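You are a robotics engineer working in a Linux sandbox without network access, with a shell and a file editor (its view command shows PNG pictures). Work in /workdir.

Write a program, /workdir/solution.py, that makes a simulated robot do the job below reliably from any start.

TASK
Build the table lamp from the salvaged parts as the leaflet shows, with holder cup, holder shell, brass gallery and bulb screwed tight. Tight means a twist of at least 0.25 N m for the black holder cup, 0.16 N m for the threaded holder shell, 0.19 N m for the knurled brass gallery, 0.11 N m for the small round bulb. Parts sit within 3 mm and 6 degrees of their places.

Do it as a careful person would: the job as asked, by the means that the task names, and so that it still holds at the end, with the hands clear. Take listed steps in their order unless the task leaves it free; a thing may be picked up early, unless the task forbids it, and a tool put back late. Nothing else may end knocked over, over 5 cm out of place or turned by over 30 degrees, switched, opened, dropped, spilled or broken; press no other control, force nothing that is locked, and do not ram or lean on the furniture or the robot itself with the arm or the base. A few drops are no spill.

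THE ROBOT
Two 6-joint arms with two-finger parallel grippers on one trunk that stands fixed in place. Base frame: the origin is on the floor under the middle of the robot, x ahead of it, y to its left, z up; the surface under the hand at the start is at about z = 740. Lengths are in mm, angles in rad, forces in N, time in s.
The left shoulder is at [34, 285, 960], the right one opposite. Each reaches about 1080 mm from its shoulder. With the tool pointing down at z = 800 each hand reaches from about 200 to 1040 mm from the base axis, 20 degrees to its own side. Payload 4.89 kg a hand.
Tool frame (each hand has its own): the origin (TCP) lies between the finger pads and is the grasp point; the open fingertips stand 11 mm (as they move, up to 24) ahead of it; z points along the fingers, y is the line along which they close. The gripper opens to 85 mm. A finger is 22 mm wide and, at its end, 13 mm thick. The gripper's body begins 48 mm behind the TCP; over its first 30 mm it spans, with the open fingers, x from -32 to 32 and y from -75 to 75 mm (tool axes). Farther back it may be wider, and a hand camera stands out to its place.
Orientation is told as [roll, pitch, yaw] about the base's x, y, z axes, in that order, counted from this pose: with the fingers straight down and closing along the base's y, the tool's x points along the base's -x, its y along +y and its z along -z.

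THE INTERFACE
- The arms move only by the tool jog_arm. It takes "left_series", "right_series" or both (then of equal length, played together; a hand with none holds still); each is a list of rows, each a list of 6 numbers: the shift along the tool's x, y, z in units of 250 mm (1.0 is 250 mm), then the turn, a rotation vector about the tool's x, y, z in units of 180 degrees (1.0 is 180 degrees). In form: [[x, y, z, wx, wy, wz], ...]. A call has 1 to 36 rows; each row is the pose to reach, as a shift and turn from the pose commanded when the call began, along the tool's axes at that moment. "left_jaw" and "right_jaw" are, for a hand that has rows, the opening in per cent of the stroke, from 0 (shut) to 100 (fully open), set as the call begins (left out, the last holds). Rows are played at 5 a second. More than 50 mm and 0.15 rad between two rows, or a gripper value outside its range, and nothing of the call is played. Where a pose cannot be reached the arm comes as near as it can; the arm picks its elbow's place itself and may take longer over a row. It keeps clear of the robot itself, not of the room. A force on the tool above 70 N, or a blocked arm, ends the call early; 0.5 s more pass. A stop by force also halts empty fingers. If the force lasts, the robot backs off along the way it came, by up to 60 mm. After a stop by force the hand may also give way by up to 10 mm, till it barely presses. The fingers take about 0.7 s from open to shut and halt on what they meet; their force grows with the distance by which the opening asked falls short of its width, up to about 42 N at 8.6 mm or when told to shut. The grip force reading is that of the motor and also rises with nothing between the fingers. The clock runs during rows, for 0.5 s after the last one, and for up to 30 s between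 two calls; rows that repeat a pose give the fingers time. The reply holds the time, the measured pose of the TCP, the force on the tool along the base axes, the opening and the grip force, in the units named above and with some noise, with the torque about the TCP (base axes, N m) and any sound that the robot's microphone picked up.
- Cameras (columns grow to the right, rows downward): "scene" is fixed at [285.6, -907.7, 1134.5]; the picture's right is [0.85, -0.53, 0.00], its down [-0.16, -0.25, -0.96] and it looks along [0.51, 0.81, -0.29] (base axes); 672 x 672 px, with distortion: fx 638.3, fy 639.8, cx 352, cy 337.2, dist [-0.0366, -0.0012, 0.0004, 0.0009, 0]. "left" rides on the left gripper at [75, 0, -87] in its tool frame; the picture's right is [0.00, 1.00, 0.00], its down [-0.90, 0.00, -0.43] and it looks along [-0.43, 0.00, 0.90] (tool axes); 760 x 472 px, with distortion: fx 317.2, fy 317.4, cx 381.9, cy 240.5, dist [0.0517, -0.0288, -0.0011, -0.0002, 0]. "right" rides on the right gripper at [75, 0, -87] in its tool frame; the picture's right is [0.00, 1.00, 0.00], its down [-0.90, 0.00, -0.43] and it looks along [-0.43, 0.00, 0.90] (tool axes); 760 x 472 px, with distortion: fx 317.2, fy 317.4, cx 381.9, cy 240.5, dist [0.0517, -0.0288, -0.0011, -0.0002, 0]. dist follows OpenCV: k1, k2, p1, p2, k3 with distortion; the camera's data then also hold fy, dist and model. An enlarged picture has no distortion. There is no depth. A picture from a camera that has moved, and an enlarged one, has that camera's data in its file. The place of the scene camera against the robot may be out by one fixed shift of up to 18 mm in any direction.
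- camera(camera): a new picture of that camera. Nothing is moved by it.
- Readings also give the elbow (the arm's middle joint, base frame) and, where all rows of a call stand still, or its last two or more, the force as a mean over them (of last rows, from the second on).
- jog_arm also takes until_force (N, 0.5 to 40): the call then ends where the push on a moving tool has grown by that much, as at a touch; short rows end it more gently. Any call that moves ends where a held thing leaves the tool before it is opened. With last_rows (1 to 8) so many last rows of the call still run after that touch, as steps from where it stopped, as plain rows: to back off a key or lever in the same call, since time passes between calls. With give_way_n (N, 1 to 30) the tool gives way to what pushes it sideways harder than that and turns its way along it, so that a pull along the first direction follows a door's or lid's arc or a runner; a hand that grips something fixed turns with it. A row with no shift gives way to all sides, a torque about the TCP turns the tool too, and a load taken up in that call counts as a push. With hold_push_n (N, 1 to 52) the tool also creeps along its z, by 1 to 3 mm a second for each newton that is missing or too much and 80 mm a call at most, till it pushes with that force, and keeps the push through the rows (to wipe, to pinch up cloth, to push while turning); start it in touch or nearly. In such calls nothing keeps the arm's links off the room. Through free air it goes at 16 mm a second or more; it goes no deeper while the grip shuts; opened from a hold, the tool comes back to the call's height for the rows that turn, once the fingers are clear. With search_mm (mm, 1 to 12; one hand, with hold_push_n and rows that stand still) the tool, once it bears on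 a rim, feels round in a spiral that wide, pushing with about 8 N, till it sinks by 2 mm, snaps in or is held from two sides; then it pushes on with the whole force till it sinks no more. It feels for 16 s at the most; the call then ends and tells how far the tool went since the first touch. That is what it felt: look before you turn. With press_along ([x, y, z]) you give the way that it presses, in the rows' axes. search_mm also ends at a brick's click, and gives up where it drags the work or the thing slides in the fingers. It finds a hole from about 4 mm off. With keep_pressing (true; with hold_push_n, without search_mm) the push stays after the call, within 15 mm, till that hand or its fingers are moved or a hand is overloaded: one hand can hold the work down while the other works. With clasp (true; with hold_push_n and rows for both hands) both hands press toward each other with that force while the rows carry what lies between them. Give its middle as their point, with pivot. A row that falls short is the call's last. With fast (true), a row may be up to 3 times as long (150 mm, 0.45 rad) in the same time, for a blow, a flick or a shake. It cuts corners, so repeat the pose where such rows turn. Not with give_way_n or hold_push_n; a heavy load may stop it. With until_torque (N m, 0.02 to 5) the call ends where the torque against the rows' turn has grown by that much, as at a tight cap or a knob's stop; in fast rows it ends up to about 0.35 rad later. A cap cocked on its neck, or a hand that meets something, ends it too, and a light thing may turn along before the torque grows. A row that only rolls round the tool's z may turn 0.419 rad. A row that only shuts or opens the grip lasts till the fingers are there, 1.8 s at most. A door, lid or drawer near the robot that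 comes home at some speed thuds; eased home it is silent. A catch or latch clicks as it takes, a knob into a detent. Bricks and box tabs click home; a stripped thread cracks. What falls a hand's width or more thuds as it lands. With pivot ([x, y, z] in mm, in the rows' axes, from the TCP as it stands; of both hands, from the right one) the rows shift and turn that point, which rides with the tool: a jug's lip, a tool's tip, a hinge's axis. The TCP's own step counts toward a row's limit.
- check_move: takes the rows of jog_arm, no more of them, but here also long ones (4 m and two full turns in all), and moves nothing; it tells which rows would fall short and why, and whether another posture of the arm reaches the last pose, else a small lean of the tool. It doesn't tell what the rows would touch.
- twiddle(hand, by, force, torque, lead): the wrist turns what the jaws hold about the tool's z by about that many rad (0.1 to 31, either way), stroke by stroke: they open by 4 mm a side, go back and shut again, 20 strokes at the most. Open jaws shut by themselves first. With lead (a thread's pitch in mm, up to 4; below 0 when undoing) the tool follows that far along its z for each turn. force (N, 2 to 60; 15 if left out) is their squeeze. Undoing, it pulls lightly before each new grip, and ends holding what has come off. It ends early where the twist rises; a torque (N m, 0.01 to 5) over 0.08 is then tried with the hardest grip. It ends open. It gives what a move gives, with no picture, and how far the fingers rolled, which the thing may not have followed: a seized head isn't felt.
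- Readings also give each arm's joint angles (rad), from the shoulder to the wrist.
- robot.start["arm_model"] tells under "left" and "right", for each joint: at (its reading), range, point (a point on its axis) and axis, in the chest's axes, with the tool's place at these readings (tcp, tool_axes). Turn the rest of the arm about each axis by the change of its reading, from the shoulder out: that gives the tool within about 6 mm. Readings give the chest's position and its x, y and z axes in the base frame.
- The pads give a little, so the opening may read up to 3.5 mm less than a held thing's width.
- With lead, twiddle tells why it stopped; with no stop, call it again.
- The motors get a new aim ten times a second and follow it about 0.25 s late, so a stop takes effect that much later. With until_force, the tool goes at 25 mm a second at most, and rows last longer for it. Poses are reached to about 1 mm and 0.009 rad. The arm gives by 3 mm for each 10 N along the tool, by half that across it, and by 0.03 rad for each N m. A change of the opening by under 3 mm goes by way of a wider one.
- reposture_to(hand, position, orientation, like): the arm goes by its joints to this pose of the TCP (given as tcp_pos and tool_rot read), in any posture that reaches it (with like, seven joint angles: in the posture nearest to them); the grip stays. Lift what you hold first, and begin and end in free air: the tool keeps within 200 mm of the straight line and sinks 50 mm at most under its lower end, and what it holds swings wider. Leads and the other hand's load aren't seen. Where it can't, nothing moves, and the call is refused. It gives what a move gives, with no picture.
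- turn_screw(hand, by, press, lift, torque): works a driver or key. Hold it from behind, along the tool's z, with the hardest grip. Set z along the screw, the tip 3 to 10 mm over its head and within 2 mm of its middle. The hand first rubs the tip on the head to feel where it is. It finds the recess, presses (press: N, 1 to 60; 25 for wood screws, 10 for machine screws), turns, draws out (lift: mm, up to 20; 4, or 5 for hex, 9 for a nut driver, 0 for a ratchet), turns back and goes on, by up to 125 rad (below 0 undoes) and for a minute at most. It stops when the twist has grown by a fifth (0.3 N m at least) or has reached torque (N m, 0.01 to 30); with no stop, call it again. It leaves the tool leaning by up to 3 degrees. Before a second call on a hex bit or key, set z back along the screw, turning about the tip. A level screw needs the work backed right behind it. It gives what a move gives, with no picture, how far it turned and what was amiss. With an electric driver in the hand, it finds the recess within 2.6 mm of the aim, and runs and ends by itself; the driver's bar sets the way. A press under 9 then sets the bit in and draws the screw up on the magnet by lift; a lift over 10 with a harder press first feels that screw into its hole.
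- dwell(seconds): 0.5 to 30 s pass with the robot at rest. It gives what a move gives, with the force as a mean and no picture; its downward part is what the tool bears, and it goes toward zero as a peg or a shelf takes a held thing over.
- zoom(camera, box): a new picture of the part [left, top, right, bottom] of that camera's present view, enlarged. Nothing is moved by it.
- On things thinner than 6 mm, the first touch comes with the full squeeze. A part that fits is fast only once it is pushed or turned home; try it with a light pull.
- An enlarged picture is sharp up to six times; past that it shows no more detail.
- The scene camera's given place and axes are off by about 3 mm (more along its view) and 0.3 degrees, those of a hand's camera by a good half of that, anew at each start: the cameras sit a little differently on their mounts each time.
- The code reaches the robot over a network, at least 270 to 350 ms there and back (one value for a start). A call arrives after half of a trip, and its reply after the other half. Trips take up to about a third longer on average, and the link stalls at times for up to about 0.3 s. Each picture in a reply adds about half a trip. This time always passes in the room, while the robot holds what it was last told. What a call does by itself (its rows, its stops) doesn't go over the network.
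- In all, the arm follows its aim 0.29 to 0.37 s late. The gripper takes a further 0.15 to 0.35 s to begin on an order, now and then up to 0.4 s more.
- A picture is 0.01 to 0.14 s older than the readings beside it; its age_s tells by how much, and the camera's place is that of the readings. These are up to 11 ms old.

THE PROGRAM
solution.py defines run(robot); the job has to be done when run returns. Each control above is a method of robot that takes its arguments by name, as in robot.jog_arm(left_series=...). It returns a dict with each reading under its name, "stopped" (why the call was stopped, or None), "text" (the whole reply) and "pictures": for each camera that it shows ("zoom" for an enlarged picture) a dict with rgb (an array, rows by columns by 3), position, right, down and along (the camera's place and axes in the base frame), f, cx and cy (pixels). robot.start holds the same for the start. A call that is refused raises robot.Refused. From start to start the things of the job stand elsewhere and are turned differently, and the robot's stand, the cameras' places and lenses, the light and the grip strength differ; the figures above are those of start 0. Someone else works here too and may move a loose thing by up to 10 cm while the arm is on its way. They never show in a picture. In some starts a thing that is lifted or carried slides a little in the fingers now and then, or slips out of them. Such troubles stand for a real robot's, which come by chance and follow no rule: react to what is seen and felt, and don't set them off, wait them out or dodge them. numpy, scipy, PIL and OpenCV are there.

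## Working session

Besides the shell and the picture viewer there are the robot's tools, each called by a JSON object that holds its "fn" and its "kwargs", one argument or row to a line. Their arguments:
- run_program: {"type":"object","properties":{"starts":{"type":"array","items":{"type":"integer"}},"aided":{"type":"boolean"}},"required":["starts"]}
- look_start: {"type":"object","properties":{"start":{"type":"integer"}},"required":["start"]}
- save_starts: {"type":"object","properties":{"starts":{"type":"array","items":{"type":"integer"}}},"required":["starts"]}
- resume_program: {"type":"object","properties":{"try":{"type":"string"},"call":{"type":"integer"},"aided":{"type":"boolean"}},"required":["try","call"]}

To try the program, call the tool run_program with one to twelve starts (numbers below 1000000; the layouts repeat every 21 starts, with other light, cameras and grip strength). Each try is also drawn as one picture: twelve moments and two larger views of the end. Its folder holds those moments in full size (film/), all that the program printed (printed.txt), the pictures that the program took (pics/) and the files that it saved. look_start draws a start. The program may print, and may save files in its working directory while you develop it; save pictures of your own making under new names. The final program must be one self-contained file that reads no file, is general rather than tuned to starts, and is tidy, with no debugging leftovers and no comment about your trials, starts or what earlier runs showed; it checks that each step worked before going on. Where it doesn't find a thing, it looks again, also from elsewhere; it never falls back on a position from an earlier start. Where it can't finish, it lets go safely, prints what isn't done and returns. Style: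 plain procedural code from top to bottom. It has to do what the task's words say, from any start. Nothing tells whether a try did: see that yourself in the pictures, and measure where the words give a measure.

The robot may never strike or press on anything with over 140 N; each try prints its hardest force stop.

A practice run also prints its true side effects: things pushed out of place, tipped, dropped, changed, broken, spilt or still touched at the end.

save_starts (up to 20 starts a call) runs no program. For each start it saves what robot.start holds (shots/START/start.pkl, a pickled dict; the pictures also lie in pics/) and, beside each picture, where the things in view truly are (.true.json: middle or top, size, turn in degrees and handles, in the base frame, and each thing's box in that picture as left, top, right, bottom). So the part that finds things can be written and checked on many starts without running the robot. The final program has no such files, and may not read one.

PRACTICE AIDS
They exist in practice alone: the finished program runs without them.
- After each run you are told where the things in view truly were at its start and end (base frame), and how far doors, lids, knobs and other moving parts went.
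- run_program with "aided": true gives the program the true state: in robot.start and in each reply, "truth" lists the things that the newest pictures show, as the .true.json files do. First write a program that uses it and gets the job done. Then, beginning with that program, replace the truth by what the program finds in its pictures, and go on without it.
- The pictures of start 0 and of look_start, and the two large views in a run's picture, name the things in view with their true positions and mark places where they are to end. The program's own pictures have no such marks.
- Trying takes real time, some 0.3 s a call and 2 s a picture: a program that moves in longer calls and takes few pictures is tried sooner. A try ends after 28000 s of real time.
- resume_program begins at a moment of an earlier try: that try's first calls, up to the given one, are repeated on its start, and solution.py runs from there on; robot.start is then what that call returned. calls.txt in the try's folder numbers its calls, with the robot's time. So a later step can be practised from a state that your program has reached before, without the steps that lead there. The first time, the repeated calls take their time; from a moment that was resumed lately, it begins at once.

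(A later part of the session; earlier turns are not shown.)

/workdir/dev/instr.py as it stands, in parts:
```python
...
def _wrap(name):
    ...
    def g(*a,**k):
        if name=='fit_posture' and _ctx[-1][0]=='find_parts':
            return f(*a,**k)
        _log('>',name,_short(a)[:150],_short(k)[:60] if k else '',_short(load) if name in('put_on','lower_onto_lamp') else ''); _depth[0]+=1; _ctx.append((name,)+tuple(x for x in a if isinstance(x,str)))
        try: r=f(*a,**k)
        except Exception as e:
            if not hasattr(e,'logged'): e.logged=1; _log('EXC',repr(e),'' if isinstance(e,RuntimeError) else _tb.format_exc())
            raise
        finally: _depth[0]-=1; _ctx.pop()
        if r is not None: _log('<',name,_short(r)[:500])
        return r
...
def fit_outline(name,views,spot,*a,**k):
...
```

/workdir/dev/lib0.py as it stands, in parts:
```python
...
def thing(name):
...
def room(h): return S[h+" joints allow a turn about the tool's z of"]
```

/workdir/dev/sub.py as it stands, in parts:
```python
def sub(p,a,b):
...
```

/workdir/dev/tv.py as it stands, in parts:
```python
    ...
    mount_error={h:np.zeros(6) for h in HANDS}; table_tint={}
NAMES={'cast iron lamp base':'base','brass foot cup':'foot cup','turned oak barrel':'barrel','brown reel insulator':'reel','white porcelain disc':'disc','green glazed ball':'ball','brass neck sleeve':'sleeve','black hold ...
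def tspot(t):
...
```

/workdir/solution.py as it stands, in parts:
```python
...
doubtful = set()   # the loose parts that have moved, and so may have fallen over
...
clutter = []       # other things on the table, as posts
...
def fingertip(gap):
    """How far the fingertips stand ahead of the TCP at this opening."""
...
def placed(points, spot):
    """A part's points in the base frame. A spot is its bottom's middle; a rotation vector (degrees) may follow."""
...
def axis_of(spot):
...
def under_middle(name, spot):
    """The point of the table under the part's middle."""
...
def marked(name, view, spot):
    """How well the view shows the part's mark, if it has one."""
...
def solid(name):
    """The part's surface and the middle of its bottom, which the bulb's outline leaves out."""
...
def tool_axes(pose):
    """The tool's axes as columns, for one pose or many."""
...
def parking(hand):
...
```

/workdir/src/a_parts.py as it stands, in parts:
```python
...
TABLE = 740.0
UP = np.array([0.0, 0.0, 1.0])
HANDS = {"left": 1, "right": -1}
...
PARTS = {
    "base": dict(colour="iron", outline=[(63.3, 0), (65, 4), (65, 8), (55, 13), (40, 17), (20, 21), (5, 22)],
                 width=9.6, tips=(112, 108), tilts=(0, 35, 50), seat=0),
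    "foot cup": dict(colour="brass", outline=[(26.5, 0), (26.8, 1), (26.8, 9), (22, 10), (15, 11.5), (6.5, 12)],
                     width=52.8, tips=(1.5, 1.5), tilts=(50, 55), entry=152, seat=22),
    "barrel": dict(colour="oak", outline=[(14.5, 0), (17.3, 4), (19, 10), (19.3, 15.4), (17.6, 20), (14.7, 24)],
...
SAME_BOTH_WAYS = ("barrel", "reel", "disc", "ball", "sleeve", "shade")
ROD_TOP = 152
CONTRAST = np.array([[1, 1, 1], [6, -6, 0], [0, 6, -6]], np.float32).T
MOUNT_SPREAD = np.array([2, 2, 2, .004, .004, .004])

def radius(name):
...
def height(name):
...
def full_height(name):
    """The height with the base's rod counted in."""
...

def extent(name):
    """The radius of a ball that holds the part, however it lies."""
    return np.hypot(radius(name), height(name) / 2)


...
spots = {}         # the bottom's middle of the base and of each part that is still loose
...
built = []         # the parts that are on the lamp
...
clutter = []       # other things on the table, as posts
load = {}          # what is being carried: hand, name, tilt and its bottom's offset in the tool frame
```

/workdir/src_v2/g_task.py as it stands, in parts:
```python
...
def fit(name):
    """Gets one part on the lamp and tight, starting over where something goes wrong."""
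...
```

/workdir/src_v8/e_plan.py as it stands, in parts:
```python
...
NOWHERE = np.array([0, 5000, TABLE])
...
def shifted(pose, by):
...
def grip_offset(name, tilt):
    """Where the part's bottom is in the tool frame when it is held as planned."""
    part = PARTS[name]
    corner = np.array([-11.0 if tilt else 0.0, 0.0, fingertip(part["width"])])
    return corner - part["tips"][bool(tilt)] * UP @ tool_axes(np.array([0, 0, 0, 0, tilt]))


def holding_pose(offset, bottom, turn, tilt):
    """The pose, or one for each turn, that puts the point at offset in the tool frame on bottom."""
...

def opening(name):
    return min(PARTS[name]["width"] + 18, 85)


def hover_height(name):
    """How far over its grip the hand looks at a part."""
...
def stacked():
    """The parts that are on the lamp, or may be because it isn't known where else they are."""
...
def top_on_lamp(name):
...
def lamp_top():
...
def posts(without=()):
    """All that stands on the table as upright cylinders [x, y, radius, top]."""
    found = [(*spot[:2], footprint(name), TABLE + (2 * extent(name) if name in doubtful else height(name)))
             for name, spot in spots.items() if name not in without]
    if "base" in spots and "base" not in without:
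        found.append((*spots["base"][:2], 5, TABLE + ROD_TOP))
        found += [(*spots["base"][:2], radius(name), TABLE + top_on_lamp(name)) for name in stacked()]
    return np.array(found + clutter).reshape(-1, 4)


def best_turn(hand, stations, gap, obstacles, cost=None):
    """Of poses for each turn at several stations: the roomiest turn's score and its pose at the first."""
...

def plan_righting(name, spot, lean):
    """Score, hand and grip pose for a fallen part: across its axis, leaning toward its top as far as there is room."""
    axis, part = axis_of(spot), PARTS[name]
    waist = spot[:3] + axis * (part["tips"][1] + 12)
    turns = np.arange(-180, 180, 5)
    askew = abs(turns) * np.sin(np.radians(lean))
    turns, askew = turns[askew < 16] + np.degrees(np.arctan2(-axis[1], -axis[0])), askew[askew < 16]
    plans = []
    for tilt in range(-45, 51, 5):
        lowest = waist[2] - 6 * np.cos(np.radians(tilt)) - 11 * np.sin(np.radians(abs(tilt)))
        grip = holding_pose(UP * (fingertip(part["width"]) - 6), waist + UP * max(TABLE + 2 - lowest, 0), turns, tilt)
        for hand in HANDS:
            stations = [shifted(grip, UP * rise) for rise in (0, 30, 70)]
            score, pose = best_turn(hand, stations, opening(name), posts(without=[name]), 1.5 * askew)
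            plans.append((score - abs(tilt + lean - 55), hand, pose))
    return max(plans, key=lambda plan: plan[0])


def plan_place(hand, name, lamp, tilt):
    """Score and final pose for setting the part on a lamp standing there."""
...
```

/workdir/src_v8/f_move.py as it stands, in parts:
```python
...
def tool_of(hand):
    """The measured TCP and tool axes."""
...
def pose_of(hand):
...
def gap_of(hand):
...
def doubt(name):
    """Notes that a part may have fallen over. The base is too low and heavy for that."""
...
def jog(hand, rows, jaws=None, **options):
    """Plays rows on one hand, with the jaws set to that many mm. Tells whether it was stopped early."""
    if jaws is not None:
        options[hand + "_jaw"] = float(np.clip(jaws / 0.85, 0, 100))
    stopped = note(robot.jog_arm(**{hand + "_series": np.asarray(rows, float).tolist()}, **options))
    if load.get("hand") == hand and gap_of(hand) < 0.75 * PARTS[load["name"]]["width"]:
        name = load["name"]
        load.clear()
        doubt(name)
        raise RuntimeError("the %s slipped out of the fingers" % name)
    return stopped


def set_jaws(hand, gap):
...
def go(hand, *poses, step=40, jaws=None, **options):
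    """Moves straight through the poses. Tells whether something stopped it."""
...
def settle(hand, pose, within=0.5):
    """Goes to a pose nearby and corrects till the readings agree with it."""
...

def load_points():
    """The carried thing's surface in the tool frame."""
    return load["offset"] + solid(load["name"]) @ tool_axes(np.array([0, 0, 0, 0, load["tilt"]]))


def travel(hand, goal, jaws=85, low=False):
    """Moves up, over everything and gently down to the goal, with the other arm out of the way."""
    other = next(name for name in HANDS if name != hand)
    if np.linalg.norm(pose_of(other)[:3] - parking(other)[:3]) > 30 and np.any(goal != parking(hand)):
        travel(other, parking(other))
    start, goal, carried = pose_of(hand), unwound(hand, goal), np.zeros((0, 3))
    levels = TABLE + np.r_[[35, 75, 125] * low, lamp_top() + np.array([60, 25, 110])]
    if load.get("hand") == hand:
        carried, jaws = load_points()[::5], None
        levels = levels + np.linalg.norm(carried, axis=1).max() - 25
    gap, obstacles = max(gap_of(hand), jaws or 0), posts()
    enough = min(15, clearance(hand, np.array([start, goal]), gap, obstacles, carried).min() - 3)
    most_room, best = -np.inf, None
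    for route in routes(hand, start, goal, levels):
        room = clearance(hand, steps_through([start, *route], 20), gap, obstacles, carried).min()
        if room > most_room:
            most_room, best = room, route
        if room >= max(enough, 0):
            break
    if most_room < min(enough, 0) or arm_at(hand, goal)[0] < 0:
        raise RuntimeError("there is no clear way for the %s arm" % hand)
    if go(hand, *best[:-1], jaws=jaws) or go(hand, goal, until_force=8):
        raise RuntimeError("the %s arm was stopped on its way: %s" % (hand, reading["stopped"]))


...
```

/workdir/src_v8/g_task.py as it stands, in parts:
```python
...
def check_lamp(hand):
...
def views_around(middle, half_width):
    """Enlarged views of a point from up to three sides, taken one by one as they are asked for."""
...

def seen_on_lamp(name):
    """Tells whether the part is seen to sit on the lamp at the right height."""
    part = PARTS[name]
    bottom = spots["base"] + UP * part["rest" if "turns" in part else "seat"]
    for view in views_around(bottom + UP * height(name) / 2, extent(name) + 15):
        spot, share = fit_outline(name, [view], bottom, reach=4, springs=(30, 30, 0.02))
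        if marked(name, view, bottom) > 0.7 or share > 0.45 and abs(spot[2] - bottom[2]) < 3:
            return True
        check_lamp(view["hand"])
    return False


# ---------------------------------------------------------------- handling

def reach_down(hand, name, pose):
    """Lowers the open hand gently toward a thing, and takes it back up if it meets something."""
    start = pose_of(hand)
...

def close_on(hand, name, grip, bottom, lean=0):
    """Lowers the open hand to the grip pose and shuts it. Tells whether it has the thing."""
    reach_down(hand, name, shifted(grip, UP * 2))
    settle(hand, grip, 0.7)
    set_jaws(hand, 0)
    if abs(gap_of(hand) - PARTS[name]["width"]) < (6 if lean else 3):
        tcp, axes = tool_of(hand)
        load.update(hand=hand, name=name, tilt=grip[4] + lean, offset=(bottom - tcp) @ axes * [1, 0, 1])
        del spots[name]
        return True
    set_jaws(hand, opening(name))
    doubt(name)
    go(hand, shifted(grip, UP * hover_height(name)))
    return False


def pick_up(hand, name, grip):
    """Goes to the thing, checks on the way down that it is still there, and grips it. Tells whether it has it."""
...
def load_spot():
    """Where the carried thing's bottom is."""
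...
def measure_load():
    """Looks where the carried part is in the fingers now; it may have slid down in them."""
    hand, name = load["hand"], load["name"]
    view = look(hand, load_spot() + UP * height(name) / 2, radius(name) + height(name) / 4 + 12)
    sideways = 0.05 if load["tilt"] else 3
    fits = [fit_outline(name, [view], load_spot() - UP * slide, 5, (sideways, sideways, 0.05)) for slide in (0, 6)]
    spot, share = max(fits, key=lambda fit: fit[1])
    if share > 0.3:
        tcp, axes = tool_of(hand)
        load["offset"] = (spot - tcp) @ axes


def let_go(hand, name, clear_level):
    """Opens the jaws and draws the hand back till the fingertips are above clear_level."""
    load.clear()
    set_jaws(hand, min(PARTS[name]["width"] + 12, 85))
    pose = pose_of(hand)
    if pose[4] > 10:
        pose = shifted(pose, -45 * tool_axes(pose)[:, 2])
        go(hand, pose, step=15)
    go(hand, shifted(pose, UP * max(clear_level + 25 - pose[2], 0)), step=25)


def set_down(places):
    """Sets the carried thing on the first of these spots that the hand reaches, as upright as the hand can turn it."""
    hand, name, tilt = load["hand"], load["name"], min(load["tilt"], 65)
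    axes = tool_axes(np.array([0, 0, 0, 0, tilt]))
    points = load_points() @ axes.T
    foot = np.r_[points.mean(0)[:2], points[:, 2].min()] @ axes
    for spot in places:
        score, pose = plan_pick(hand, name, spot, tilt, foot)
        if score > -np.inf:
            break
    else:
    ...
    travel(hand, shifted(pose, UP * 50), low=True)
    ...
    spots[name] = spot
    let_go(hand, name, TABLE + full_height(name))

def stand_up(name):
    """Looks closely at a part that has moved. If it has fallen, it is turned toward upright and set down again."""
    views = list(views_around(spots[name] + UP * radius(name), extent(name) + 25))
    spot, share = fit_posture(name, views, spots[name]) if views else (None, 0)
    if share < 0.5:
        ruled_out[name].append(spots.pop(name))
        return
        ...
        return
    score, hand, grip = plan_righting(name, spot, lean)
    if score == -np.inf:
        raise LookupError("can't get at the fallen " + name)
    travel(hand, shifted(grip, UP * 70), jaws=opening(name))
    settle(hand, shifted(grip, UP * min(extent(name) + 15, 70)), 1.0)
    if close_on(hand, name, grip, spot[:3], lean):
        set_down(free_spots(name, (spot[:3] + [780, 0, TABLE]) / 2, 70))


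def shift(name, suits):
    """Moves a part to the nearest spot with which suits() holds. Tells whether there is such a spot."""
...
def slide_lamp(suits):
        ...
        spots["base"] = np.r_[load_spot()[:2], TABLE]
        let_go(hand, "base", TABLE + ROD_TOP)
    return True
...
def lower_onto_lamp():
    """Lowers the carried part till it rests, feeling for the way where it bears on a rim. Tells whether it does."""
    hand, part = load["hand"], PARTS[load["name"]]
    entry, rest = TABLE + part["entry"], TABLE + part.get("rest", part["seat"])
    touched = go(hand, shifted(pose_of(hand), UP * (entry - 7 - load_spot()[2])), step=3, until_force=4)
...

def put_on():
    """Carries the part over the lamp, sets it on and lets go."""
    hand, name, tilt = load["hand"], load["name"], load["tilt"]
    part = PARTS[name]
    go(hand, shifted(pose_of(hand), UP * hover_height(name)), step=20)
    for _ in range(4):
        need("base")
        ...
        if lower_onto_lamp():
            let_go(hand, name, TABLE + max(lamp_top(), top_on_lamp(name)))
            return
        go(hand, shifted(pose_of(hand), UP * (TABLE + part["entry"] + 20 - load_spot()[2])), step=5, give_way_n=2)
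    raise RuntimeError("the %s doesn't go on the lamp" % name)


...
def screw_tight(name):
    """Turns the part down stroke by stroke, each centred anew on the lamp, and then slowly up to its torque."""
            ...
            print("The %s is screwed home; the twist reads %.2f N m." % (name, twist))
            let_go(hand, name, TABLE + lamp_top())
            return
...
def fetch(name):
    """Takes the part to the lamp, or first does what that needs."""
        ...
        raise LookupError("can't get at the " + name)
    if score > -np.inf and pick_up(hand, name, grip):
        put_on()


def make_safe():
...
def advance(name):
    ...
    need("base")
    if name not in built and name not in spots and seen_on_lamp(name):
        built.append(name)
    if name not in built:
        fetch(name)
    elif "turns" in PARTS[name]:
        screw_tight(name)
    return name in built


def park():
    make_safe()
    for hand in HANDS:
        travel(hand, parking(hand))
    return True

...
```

View /workdir/pics/barrel.png

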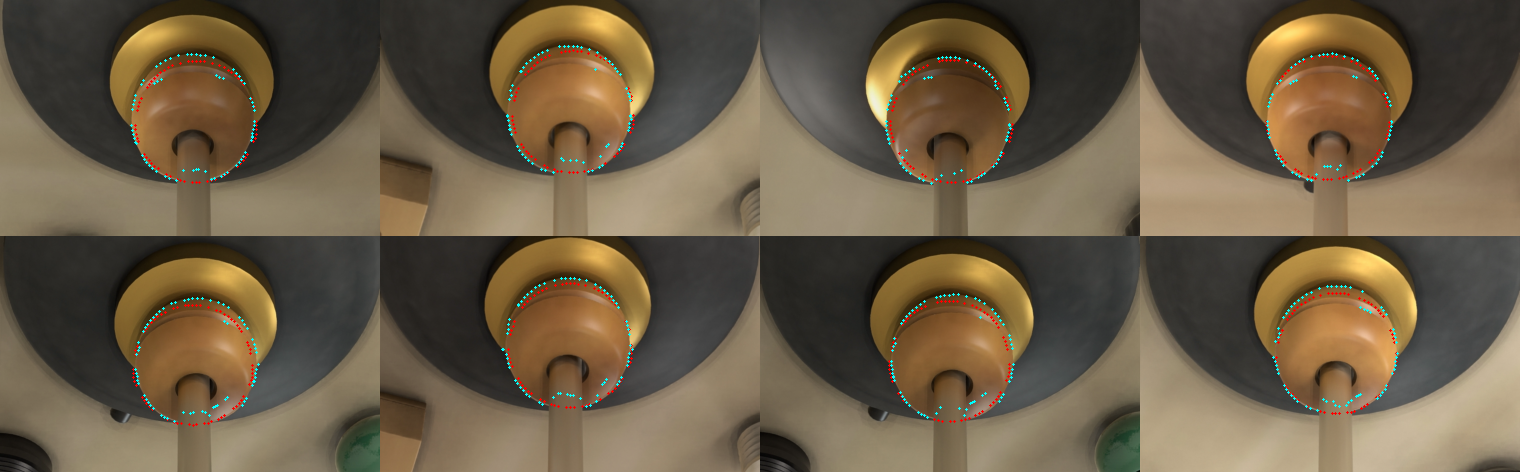

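```bash
cd /workdir && python3 - <<'EOF'
exec(open('dev/sub.py').read())
sub('a_parts.py','''def extent(name):''','''def resting_height(name):
    """How far over the table the part's bottom is when it has been set on the lamp, before any turning."""
    return PARTS[name]["rest" if "turns" in PARTS[name] else "seat"]


def extent(name):''')
sub('a_parts.py','''load = {}          # what is being carried: hand, name, tilt and its bottom's offset in the tool frame''',
'''load = {}          # what is being carried: hand, name, width, tilt; its bottom's offset and shape in the tool frame''')

sub('e_plan.py','''def plan_righting(name, spot, lean):
    """Score, hand and grip pose for a fallen part: across its axis, leaning toward its top as far as there is room."""
    axis, part = axis_of(spot), PARTS[name]
    waist = spot[:3] + axis * (part["tips"][1] + 12)
    turns = np.arange(-180, 180, 5)
    askew = abs(turns) * np.sin(np.radians(lean))
    turns, askew = turns[askew < 16] + np.degrees(np.arctan2(-axis[1], -axis[0])), askew[askew < 16]
    plans = []
    for tilt in range(-45, 51, 5):
        lowest = waist[2] - 6 * np.cos(np.radians(tilt)) - 11 * np.sin(np.radians(abs(tilt)))
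        grip = holding_pose(UP * (fingertip(part["width"]) - 6), waist + UP * max(TABLE + 2 - lowest, 0), turns, tilt)
        for hand in HANDS:
            stations = [shifted(grip, UP * rise) for rise in (0, 30, 70)]
            score, pose = best_turn(hand, stations, opening(name), posts(without=[name]), 1.5 * askew)
            plans.append((score - abs(tilt + lean - 55), hand, pose))
    return max(plans, key=lambda plan: plan[0])
''','''def plan_low_grip(name, point, width, turns, cost, best_tilt):
    """Score, hand and pose for gripping a fallen part at a point with the ends of the fingers."""
    plans = []
    for tilt in range(-45, 51, 5):
        lowest = point[2] - 6 * np.cos(np.radians(tilt)) - 11 * np.sin(np.radians(abs(tilt)))
        grip = holding_pose(UP * (fingertip(width) - 6), point + UP * max(TABLE + 2 - lowest, 0), turns, tilt)
        for hand in HANDS:
            stations = [shifted(grip, UP * rise) for rise in (0, 30, 70)]
            score, pose = best_turn(hand, stations, min(width + 18, 85), posts(without=[name]), cost)
            plans.append((score - abs(tilt - best_tilt), hand, pose))
    return max(plans, key=lambda plan: plan[0])


def plan_righting(name, spot, lean):
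    """The plan for gripping a fallen part across its axis, leaning toward its top as far as there is room."""
    axis, part = axis_of(spot), PARTS[name]
    turns = np.arange(-180, 180, 5)
    askew = abs(turns) * np.sin(np.radians(lean))
    turns, askew = turns[askew < 16] + np.degrees(np.arctan2(-axis[1], -axis[0])), askew[askew < 16]
    return plan_low_grip(name, spot[:3] + axis * (part["tips"][1] + 12), part["width"], turns, 1.5 * askew, 55 - lean)


def plan_end_grip(name, spot):
    """The plan for gripping a part that lies on its side by its two ends."""
    axis = axis_of(spot)
    turns = np.degrees(np.arctan2(axis[1], axis[0])) + np.array([-90, 90])
    return plan_low_grip(name, spot[:3] + axis * [1, 1, 0] * height(name) / 2, height(name), turns, None, 0)
''')

sub('f_move.py','''gap_of(hand) < 0.75 * PARTS[load["name"]]["width"]:''','''gap_of(hand) < 0.75 * load["width"]:''')
sub('f_move.py','''def load_points():
    """The carried thing's surface in the tool frame."""
    return load["offset"] + solid(load["name"]) @ tool_axes(np.array([0, 0, 0, 0, load["tilt"]]))


''','')
sub('f_move.py','''carried, jaws = load_points()[::5], None''','''carried, jaws = load["offset"] + load["shape"][::5], None''')

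sub('g_task.py','''def seen_on_lamp(name):
    """Tells whether the part is seen to sit on the lamp at the right height."""
    part = PARTS[name]
    bottom = spots["base"] + UP * part["rest" if "turns" in part else "seat"]
    for view in views_around(bottom + UP * height(name) / 2, extent(name) + 15):
        spot, share = fit_outline(name, [view], bottom, reach=4, springs=(30, 30, 0.02))
        if marked(name, view, bottom) > 0.7 or share > 0.45 and abs(spot[2] - bottom[2]) < 3:
            return True
        check_lamp(view["hand"])
    return False
''','''def seen_on_lamp(name):
    """How far over its resting height the part is seen to sit on the lamp; None if it isn't seen there.

    Where no single view shows it in its place, it is fitted to all of them at once, also higher up.
    """
    bottom, views, springs = spots["base"] + UP * resting_height(name), [], (3, 3, 0.02)
    for view in views_around(bottom + UP * height(name) / 2, extent(name) + 15):
        spot, share = fit_outline(name, [view], bottom, 4, springs)
        if marked(name, view, bottom) > 0.7 or share > 0.45 and -5 < spot[2] - bottom[2] < SEATED:
            return 0.0
        check_lamp(view["hand"])
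        views.append(view)
    fits = [fit_outline(name, views, bottom + UP * rise, 4, springs) for rise in range(0, 25, 5) if views]
    spot, share = max(fits, key=lambda fit: fit[1], default=(bottom, 0))
    return spot[2] - bottom[2] if share > 0.45 and spot[2] > bottom[2] - 5 else None
''')
sub('a_parts.py','''ROD_TOP = 152
''','''ROD_TOP = 152
SEATED = 2.0   # a part that is seen to sit higher than its resting height by this much is set on anew
''')

sub('g_task.py','''def close_on(hand, name, grip, bottom, lean=0):
    """Lowers the open hand to the grip pose and shuts it. Tells whether it has the thing."""
    reach_down(hand, name, shifted(grip, UP * 2))
    settle(hand, grip, 0.7)
    set_jaws(hand, 0)
    if abs(gap_of(hand) - PARTS[name]["width"]) < (6 if lean else 3):
        tcp, axes = tool_of(hand)
        load.update(hand=hand, name=name, tilt=grip[4] + lean, offset=(bottom - tcp) @ axes * [1, 0, 1])
        del spots[name]
        return True
    set_jaws(hand, opening(name))
    doubt(name)
    go(hand, shifted(grip, UP * hover_height(name)))
    return False
''','''def close_on(hand, name, grip, spot, lean=0, by_ends=False):
    """Lowers the open hand to the grip pose and shuts it. Tells whether it has the thing."""
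    start, gap, width = pose_of(hand), gap_of(hand), height(name) if by_ends else PARTS[name]["width"]
    reach_down(hand, name, shifted(grip, UP * 2))
    settle(hand, grip, 0.7)
    set_jaws(hand, 0)
    if abs(gap_of(hand) - width) > (6 if lean or by_ends else 3):
        set_jaws(hand, gap)
        doubt(name)
        go(hand, start)
        return False
    tcp, axes = tool_of(hand)
    if by_ends:
        offset, shape = (spot[:3] - tcp) @ axes, (placed(solid(name), spot) - spot[:3]) @ axes
    else:
        offset, shape = (spot[:3] - tcp) @ axes * [1, 0, 1], solid(name) @ tool_axes(grip + [0, 0, 0, -grip[3], lean])
    load.update(hand=hand, name=name, width=width, tilt=grip[4] + lean, offset=offset, shape=shape)
    spots.pop(name, None)
    return True
''')
sub('g_task.py','''def let_go(hand, name, clear_level):
    """Opens the jaws and draws the hand back till the fingertips are above clear_level."""
    load.clear()
    set_jaws(hand, min(PARTS[name]["width"] + 12, 85))
''','''def let_go(hand, clear_level):
    """Opens the jaws and draws the hand back till the fingertips are above clear_level."""
    load.clear()
    set_jaws(hand, gap_of(hand) + 12)
''')
sub('g_task.py','''    points = load_points() @ axes.T
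''','''    points = (load["offset"] + load["shape"]) @ axes.T
''')
sub('g_task.py','let_go(hand, name, TABLE + full_height(name))','let_go(hand, TABLE + full_height(name))')
sub('g_task.py','let_go(hand, "base", TABLE + ROD_TOP)','let_go(hand, TABLE + ROD_TOP)')
sub('g_task.py','let_go(hand, name, TABLE + max(lamp_top(), top_on_lamp(name)))','let_go(hand, TABLE + max(lamp_top(), top_on_lamp(name)))')
sub('g_task.py','let_go(hand, name, TABLE + lamp_top())','let_go(hand, TABLE + lamp_top())')

sub('g_task.py','''    """Looks closely at a part that has moved. If it has fallen, it is turned toward upright and set down again."""
''','''    """Looks closely at a part that has moved. If it has fallen, it is turned toward upright and set down again.

    Where it lies too near something for that, it is first taken by its two ends and laid in the open.
    """
''')
sub('g_task.py','''    score, hand, grip = plan_righting(name, spot, lean)
    if score == -np.inf:
        raise LookupError("can't get at the fallen " + name)
    travel(hand, shifted(grip, UP * 70), jaws=opening(name))
    settle(hand, shifted(grip, UP * min(extent(name) + 15, 70)), 1.0)
    if close_on(hand, name, grip, spot[:3], lean):
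''','''    score, hand, grip = plan_righting(name, spot, lean)
    by_ends = score == -np.inf and 60 < lean < 120
    if by_ends:
        score, hand, grip = plan_end_grip(name, spot)
    if score == -np.inf:
        raise LookupError("can't get at the fallen " + name)
    travel(hand, shifted(grip, UP * 70), jaws=height(name) + 18 if by_ends else opening(name))
    settle(hand, shifted(grip, UP * min(extent(name) + 15, 70)), 1.0)
    if close_on(hand, name, grip, spot, 0 if by_ends else lean, by_ends):
''')

sub('g_task.py','''def put_on():
    """Carries the part over the lamp, sets it on and lets go."""
    hand, name, tilt = load["hand"], load["name"], load["tilt"]
    part = PARTS[name]
    go(hand, shifted(pose_of(hand), UP * hover_height(name)), step=20)
''','''def lift_off_lamp():
    rise = TABLE + PARTS[load["name"]]["entry"] + 20 - load_spot()[2]
    go(load["hand"], shifted(pose_of(load["hand"]), UP * rise), step=5, give_way_n=2)


def put_on():
    """Carries the part over the lamp, sets it on and lets go."""
    hand, name, tilt = load["hand"], load["name"], load["tilt"]
    part = PARTS[name]
''')
sub('g_task.py','''        go(hand, shifted(pose_of(hand), UP * (TABLE + part["entry"] + 20 - load_spot()[2])), step=5, give_way_n=2)
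    raise RuntimeError("the %s doesn't go on the lamp" % name)
''','''        lift_off_lamp()
    raise RuntimeError("the %s doesn't go on the lamp" % name)


def put_on_anew(name, rise):
    """Takes a part that is caught too high on the lamp off again, and sets it on once more."""
    part = PARTS[name]
    plans = [(*plan_place(hand, name, spots["base"], tilt), hand) for hand in HANDS for tilt in part["tilts"]]
    score, home, hand = max(plans, key=lambda plan: plan[0] - 0.2 * plan[1][4])
    if score == -np.inf:
        raise LookupError("can't get at the " + name)
    level = resting_height(name) + rise
    grip, over = (shifted(home, UP * (bottom - part["seat"])) for bottom in (level, part["entry"] + 20))
    travel(hand, over, jaws=opening(name))
    settle(hand, over, 1.0)
    if close_on(hand, name, grip, spots["base"] + UP * level):
        lift_off_lamp()
        put_on()
''')
sub('g_task.py','''    if score > -np.inf and pick_up(hand, name, grip):
        put_on()
''','''    if score > -np.inf and pick_up(hand, name, grip):
        go(hand, shifted(pose_of(hand), UP * hover_height(name)), step=20)
        put_on()
''')
sub('g_task.py','''    if name not in built and name not in spots and seen_on_lamp(name):
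        built.append(name)
    if name not in built:
        fetch(name)
    elif "turns" in PARTS[name]:
        screw_tight(name)
    return name in built
''','''    if name not in built:
        rise = None if name in spots else seen_on_lamp(name)
        if rise is None:
            fetch(name)
        elif rise > SEATED:
            put_on_anew(name, rise)
        else:
            built.append(name)
    if name in built and "turns" in PARTS[name]:
        screw_tight(name)
    return name in built
''')
EOF
sed -i 's/ close_on.\.split/ close_on plan_end_grip put_on_anew lift_off_lamp'"'"'.split/' dev/instr.py; sed -i "s/_short(load) if name in/_short({x:y for x,y in load.items() if x!='shape'}) if name in/" dev/instr.py; grep -n "plan_end_grip" dev/instr.py | cut -c1-60; ./build.sh; awk 'length>120' solution.py; cat dev/e13.py; sed -n 1,60p dev/t6.py
```

```text
56:for _f in 'survey pick_up put_on measure_load lower_onto_
1375 solution.py


# ======== experiment: the whole job, with some parts let fall on the way ========
_jog=jog; _plan={}; _rng=np.random.default_rng(0)
def jog(hand, rows, jaws=None, **options):
    rows=np.asarray(rows,float); name=load.get('name'); where=[c[0] for c in _ctx]
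    if load.get('hand')==hand and name in _plan and 'put_on' in where and 'lower_onto_lamp' not in where:
        mode=_plan[name]; _plan[name]=mode=(mode[0],mode[1]+1)
        near=np.linalg.norm((load_spot()-spots['base'])[:2]) if 'base' in spots else 999
        hit=mode[0]=='lift' or mode[0]=='carry' and mode[1]>=2 and len(rows)>3 or mode[0]=='lamp' and near<130 and mode[1]>=3
        if hit:
            del _plan[name]
            k=max(1,int(len(rows)*_rng.uniform(0.5,1.0))) if mode[0]!='carry' else max(1,int(len(rows)*_rng.uniform(0.1,0.9)))
            _jog(hand,rows[:k])
            _log('DROP',name,mode[0],load_spot()); print('drop',name,mode[0])
            step=(rows[min(k,len(rows)-1)]-rows[k-1])*0.5
            note(robot.jog_arm(**{hand+'_series':[(step*i).tolist() for i in (1,2,3)],hand+'_jaw':min(100,(gap_of(hand)+9)/0.85)}))
            return _jog(hand,np.zeros((1,6)),jaws=0)
    return _jog(hand,rows,jaws,**options)
_job=_run
def _exp(r):
    global _rng
    _rng=np.random.default_rng(int(abs(r.start['left_tcp_pos'][0]*1000+r.start['right_force'][0]*10+r.start['pictures']['left']['rgb'].sum())))
    for name in _rng.choice(list(PARTS)[1:],4,replace=False): _plan[str(name)]=(str(_rng.choice(['lift','lift','carry','carry','lamp'])),0)
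    _job(r)
_run=_exp
# planner on the surveyed layouts, with the real clutter; with a number: that many random layouts on each table
import tv
from tv import *
reading.update(left_tcp_pos=[480,480,1100],right_tcp_pos=[480,-480,1100],left_tool_rot=[0,0,0],right_tool_rot=[0,0,0],left_finger_gap=85,right_finger_gap=85)
P={h:parking(h) for h in HANDS}; tv.pose_of=lambda h:P[h].copy()
def go(hand,*poses,jaws=None,**k):
    for p in steps_through([P[hand],*poses],20)[::2]:
        if load.get('hand')==hand and p[0]<front[0]: out.append('OFFTABLE'); break
    P[hand]=unwound(hand,poses[-1]); 
    if jaws: reading[hand+'_finger_gap']=jaws
    return False
def set_jaws(hand,gap): reading[hand+'_finger_gap']=gap or PARTS[cur[0]]['width']
cur=[0]; front=[0]
def still(name,view): cur[0]=name; return True
def lower():
    P[load['hand']][2]-=load_spot()[2]-TABLE-PARTS[load['name']]['seat']; out.append('%s:%s%d'%(load['name'][:4],load['hand'][0],load['tilt'])); return True
_sd=tv.set_down
def set_down(places):
    n=load['name']; old=load_spot(); t='<%s %s%d'%(n,load['hand'][0],load['tilt']); _sd(places); out.append(t+' %s>'%(spots[n]-old)[:2].round())
tv.go=go; tv.set_jaws=set_jaws; tv.still_there=still; tv.look=lambda *a:0; tv.measure_load=lambda:0; tv.lower_onto_lamp=lower; tv.set_down=set_down
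_lg=tv.let_go
def let_go(hand,name,level):
    if name=='base': out.append('<slide %s%d %s>'%(hand[0],load['tilt'],spots['base'][:2].round()))
    _lg(hand,name,level)
tv.let_go=let_go
tv.stand_up=lambda n:doubtful.discard(n)
tv.tool_of=lambda h:(P[h][:3].copy(),tool_axes(P[h])); tv.fit_outline=lambda n,v,s,*a,**k:(s,1); tv.survey=lambda *a:0
def screw(name):
    m,hand=plan_screwing(name,spots['base']); part=PARTS[name]
    over = holding_pose(grip_offset(name,0), spots["base"] + UP * (part["rest"] + height(name) + 12 - part["tips"][0]), 0, 0); over[3] = 160 - arm_at(hand, over)[1]
    travel(hand,over); out.append('(%s%.0f)'%(hand[0],m))
    if m<0: raise LookupError('screw')
tv.screw_tight=screw; tv.seen_on_lamp=lambda n:True
def explain(n):
    f=lambda:[round(plan_pick(h,n,spots[n],t)[0],1) for h in HANDS for t in (0,20,35,50,60)]
    print('  pick',f(),'alone',supposing({o:NOWHERE for o in spots if o!=n},f))
    print('  near',[(o,(spots[o]-spots[n])[:2].round().tolist()) for o in spots if o!=n and np.linalg.norm(spots[o]-spots[n])<260])
    C=np.array(clutter); d=np.linalg.norm(C[:,:2]-spots[n][:2],axis=1); print('  clutter',[(*(c[:2]-spots[n][:2]).round().astype(int).tolist(),int(c[3]-TABLE)) for c in C[np.argsort(d)[:5]]])
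def cell_of(spot): return tuple(np.clip(np.round((spot[:2] - GRID[0, 0]) / CELL), 0, np.array(GRID.shape[:2]) - 1).astype(int))
import os; ONLY=eval(os.environ.get('ONLY','[]'))
N=int(sys.argv[1]); rng=np.random.default_rng(int(sys.argv[2]))
for s in map(int,sys.argv[3:]):
    if s in STARTS: V,T=load_survey(s); calibrate_cameras(V,dict(T))
    else: D=loadrun([d for d in sorted(glob.glob('../runs/01[348]_*')+glob.glob('../runs/020_*')) if int(d.split('start')[1])%21==s][-1]); V=[vw(p) for p in D['pics'][:10]]; T={NAMES[k]:tspot(t) for k,t in truth(s).items() if k in NAMES}
    spots.clear(); spots.update(T); map_clutter(V); front[0]=GRID[(table_room>0).any(1).argmax(),0,0]-16
    for k in range(N+1):
        spots.clear(); built.clear(); load.clear(); out=[]; t=time.time(); slow=0; doubtful.clear()
        if k==0: spots.update(T)
        else:
            while 1:
                spots['base']=T['base']+[rng.uniform(-30,70),rng.uniform(-60,60),0]
                if table_room[cell_of(spots['base'])]>70: break
            for n in list(PARTS)[1:]:
                while 1:
                    p=np.array([rng.uniform(front[0]+35,front[0]+400),T['base'][1]+rng.uniform(-450,450),TABLE])
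                    if table_room[cell_of(p)]>radius(n)+5 and all(np.linalg.norm(p-q)>radius(n)+radius(m)+32 for m,q in spots.items()) and np.hypot(p[0]-34,abs(p[1])-285)<1080: break
                spots[n]=p
        for h in HANDS: P[h]=parking(h)
        if ONLY and (s,k) not in ONLY: continue
        try:
```

```bash
cd /workdir && python3 - <<'EOF'
exec(open('dev/sub.py').read())
sub('e_plan.py','''def opening(name):
    return min(PARTS[name]["width"] + 18, 85)
''','''def grip_width(name, by_ends=False):
    return height(name) if by_ends else PARTS[name]["width"]


def opening(name, by_ends=False):
    return min(grip_width(name, by_ends) + 18, 85)
''')
sub('e_plan.py','def plan_low_grip(name, point, width, turns, cost, best_tilt):','def plan_low_grip(name, point, turns, best_tilt, cost=None, by_ends=False):')
sub('e_plan.py','''    plans = []
    for tilt in range(-45, 51, 5):
''','''    plans, tips = [], UP * (fingertip(grip_width(name, by_ends)) - 6)
    for tilt in range(-45, 51, 5):
''')
sub('e_plan.py','holding_pose(UP * (fingertip(width) - 6), point','holding_pose(tips, point')
sub('e_plan.py','min(width + 18, 85), posts','opening(name, by_ends), posts')
sub('e_plan.py','part["width"], turns, 1.5 * askew, 55 - lean)','turns, 55 - lean, 1.5 * askew)')
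sub('e_plan.py','height(name) / 2, height(name), turns, None, 0)','height(name) / 2, turns, 0, by_ends=True)')
sub('g_task.py','''    start, gap, width = pose_of(hand), gap_of(hand), height(name) if by_ends else PARTS[name]["width"]
''','''    width, tilt = grip_width(name, by_ends), grip[4] + lean
''')
sub('g_task.py','''        set_jaws(hand, gap)
        doubt(name)
        go(hand, start)
''','''        set_jaws(hand, opening(name, by_ends))
        doubt(name)
        go(hand, shifted(grip, UP * hover_height(name)))
''')
sub('g_task.py','tool_axes(grip + [0, 0, 0, -grip[3], lean])','tool_axes(np.array([0, 0, 0, 0, tilt]))')
sub('g_task.py','tilt=grip[4] + lean, offset=offset','tilt=tilt, offset=offset')
sub('g_task.py','jaws=height(name) + 18 if by_ends else opening(name))','jaws=opening(name, by_ends))')
sub('g_task.py','''TABLE + part["entry"], TABLE + part.get("rest", part["seat"])''','''TABLE + PARTS[name]["entry"], TABLE + resting_height(name)''')
sub('g_task.py','''    hand, part = load["hand"], PARTS[load["name"]]
    entry''','''    hand, name = load["hand"], load["name"]
    entry''')
EOF
./build.sh; awk 'length>120' solution.py; cd dev; sed -i 's/def let_go(hand,name,level):/def let_go(hand,level):\n    name=load["name"]/; s/_lg(hand,name,level)/_lg(hand,level)/; s/tv.seen_on_lamp=lambda n:True/tv.seen_on_lamp=lambda n:0.0/' t6.py
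cat > t21.py <<'EOF'
# lying parts beside the lamp: is there a grip?
import tv
from tv import *
tv.pose_of=lambda h:parking(h)
rng=np.random.default_rng(int(sys.argv[1])); import collections
for name in ('barrel','reel','sleeve','holder cup','insert','shell','bulb','shade'):
    C=collections.Counter()
    for k in range(40):
        spots.clear(); clutter[:]=[]; doubtful.clear(); doubtful.add(name)
        base=np.array([rng.uniform(700,840),rng.uniform(-200,150),TABLE]); spots['base']=base
        for o in list(PARTS)[list(PARTS).index(name):]: spots[o]=NOWHERE
        a=rng.uniform(0,2*np.pi); b=rng.uniform(0,2*np.pi); lean=PARTS[name].get('lying',90)
        s=np.r_[0,0,0,lean*np.cos(b),lean*np.sin(b),0]; s[2]=TABLE-placed(solid(name),s)[:,2].min(); s[:2]-=under_middle(name,s)[:2]
        want=rng.uniform(0,15)
        for d in np.arange(70,200,1.):
            t=s+np.r_[base[:2]+d*np.array([np.cos(a),np.sin(a)]),0,0,0,0]
            if np.linalg.norm(placed(solid(name),t)[:,:2]-base[:2],axis=1).min()>63+want: break
        spots[name]=under_middle(name,t)
        r=plan_righting(name,t,lean)[0]>-np.inf; e=r or plan_end_grip(name,t)[0]>-np.inf
        C['across' if r else 'ends' if e else 'none']+=1
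    print(name,dict(C))
EOF
export OMP_NUM_THREADS=1; python3 t21.py 0 & python3 t6.py 0 0 0 1 2 3 4 5 6 7 8 9 10 11 12 13 14 15 16 17 18 19 20 | cut -c1-150 | grep -c "shad"; wait
```

```text
1379 solution.py
barrel {'none': 5, 'across': 20, 'ends': 15}
reel {'ends': 7, 'across': 33}
sleeve {'none': 18, 'across': 12, 'ends': 10}
holder cup {'ends': 11, 'across': 21, 'none': 8}
insert {'ends': 14, 'across': 19, 'none': 7}
shell {'ends': 14, 'across': 25, 'none': 1}
bulb {'across': 27, 'ends': 8, 'none': 5}
shade {'across': 33, 'none': 5, 'ends': 2}
1
```

```bash
cd /workdir && python3 - <<'EOF'
exec(open('dev/sub.py').read())
sub('e_plan.py','''             for name, spot in spots.items() if name not in without]
    if "base" in spots and "base" not in without:
        found.append((*spots["base"][:2], 5, TABLE + ROD_TOP))
        found += [(*spots["base"][:2], radius(name), TABLE + top_on_lamp(name)) for name in stacked()]
''','''             for name, spot in spots.items() if name not in ("base", *without)]
    if "base" in spots and "base" not in without:
        steps = [(size, top + 2) for size, top in PARTS["base"]["outline"]] + [(5, ROD_TOP)]
        steps += [(radius(name), top_on_lamp(name)) for name in stacked()]
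        found += [(*spots["base"][:2], size, TABLE + top) for size, top in steps]
''')
EOF
cd dev; python3 - <<'EOF'
s=open('t21.py').read()
s=s.replace("        C['across'","        if not e: bad.append((round(want),round(abs((np.degrees(np.arctan2(*axis_of(t)[1::-1])-a)+180)%360-180)),round(d)))\n        C['across'").replace("    C=collections.Counter()","    C=collections.Counter(); bad=[]").replace("print(name,dict(C))","print(name,dict(C),'gap,angle,d',bad)")
open('t21.py','w').write(s)
EOF
export OMP_NUM_THREADS=1; python3 t21.py 0 & python3 t6.py 0 0 0 1 2 3 4 5 6 7 8 9 10 11 12 13 14 15 16 17 18 19 20 2>&1 | cut -c1-200 | tail -5; wait
```

```text
barrel {'across': 36, 'ends': 3, 'none': 1} gap,angle,d [(11, 102, 94)]
reel {'across': 40} gap,angle,d []
sleeve {'none': 9, 'across': 20, 'ends': 11} gap,angle,d [(5, 122, 81), (15, 124, 91), (5, 177, 76), (8, 162, 81), (1, 141, 76), (4, 128, 80), (7, 137, 82), (0, 141, 75), (5, 107, 81)]
holder cup {'across': 38, 'none': 1, 'ends': 1} gap,angle,d [(4, 171, 83)]
insert {'ends': 10, 'across': 28, 'none': 2} gap,angle,d [(6, 180, 82), (4, 1, 81)]
shell {'across': 39, 'none': 1} gap,angle,d [(6, 172, 90)]
bulb {'across': 38, 'ends': 1, 'none': 1} gap,angle,d [(5, 170, 104)]
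shade {'across': 34, 'ends': 6} gap,angle,d []
16 0 <slide r0 [ 832. -104.]> <|> 19s (step 2)
17 0 <|> 25s (step 2)
18 0 <|> 22s (step 1)
19 0 <|> 28s (step 2)
20 0 <|> 32s (step 2)
```

```bash
cd /workdir && ls && cat build.sh && wc -l src/*.py && ls dev && ls runs | tail -5
```

```text
build.sh
data
dev
mont.py
pics
runs
shots
solution.py
solution_v5.py.bak
solution_v6.py.bak
solution_v7.py.bak
solution_v8.py.bak
src
src_v1
src_v2
src_v3
src_v4
src_v5
src_v6
src_v7
src_v8
start0
truth.py
#!/bin/sh
# usage: build.sh [extra files...]  (no argument: the plain program)
cd /workdir; cat src/[a-z]_*.py "$@" > solution.py; python3 -m pyflakes solution.py 2>/dev/null; python3 -c "import ast;ast.parse(open('solution.py').read())"; wc -l solution.py
  103 src/a_parts.py
  250 src/b_vision.py
   84 src/c_find.py
   71 src/d_kin.py
  233 src/e_plan.py
  144 src/f_move.py
  495 src/g_task.py
 1380 total
ana1.py
ana2.py
ana3.py
ana4.py
ana5.py
colstat.py
e1.py
e10.py
e11.py
e12.py
e13.py
e14.py
e15.py
e2.py
e3.py
e4.py
e5.py
e6.py
e7.py
e8.py
e9.py
ends.py
instr.py
lib0.py
meas.py
p1.py
prof.py
prof2.py
sub.py
t1.py
t10.py
t11.py
t12.py
t13.py
t14.py
t15.py
t16.py
t17.py
t18.py
t18b.py
t19.py
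t19b.py
t2.py
t20.py
t21.py
t3.py
t4.py
t5.py
t6.py
t6b.py
t7.py
t8.py
t9.py
tv.py
v1.py
v10.py
v11.py
v12.py
v13.py
v14.py
v15.py
v16.py
v17.py
v2.py
v3.py
v4.py
v5.py
v6.py
v7.py
v8.py
v9.py
033_start63016
034_start625
034_start628
034_start63007
035_start628
```

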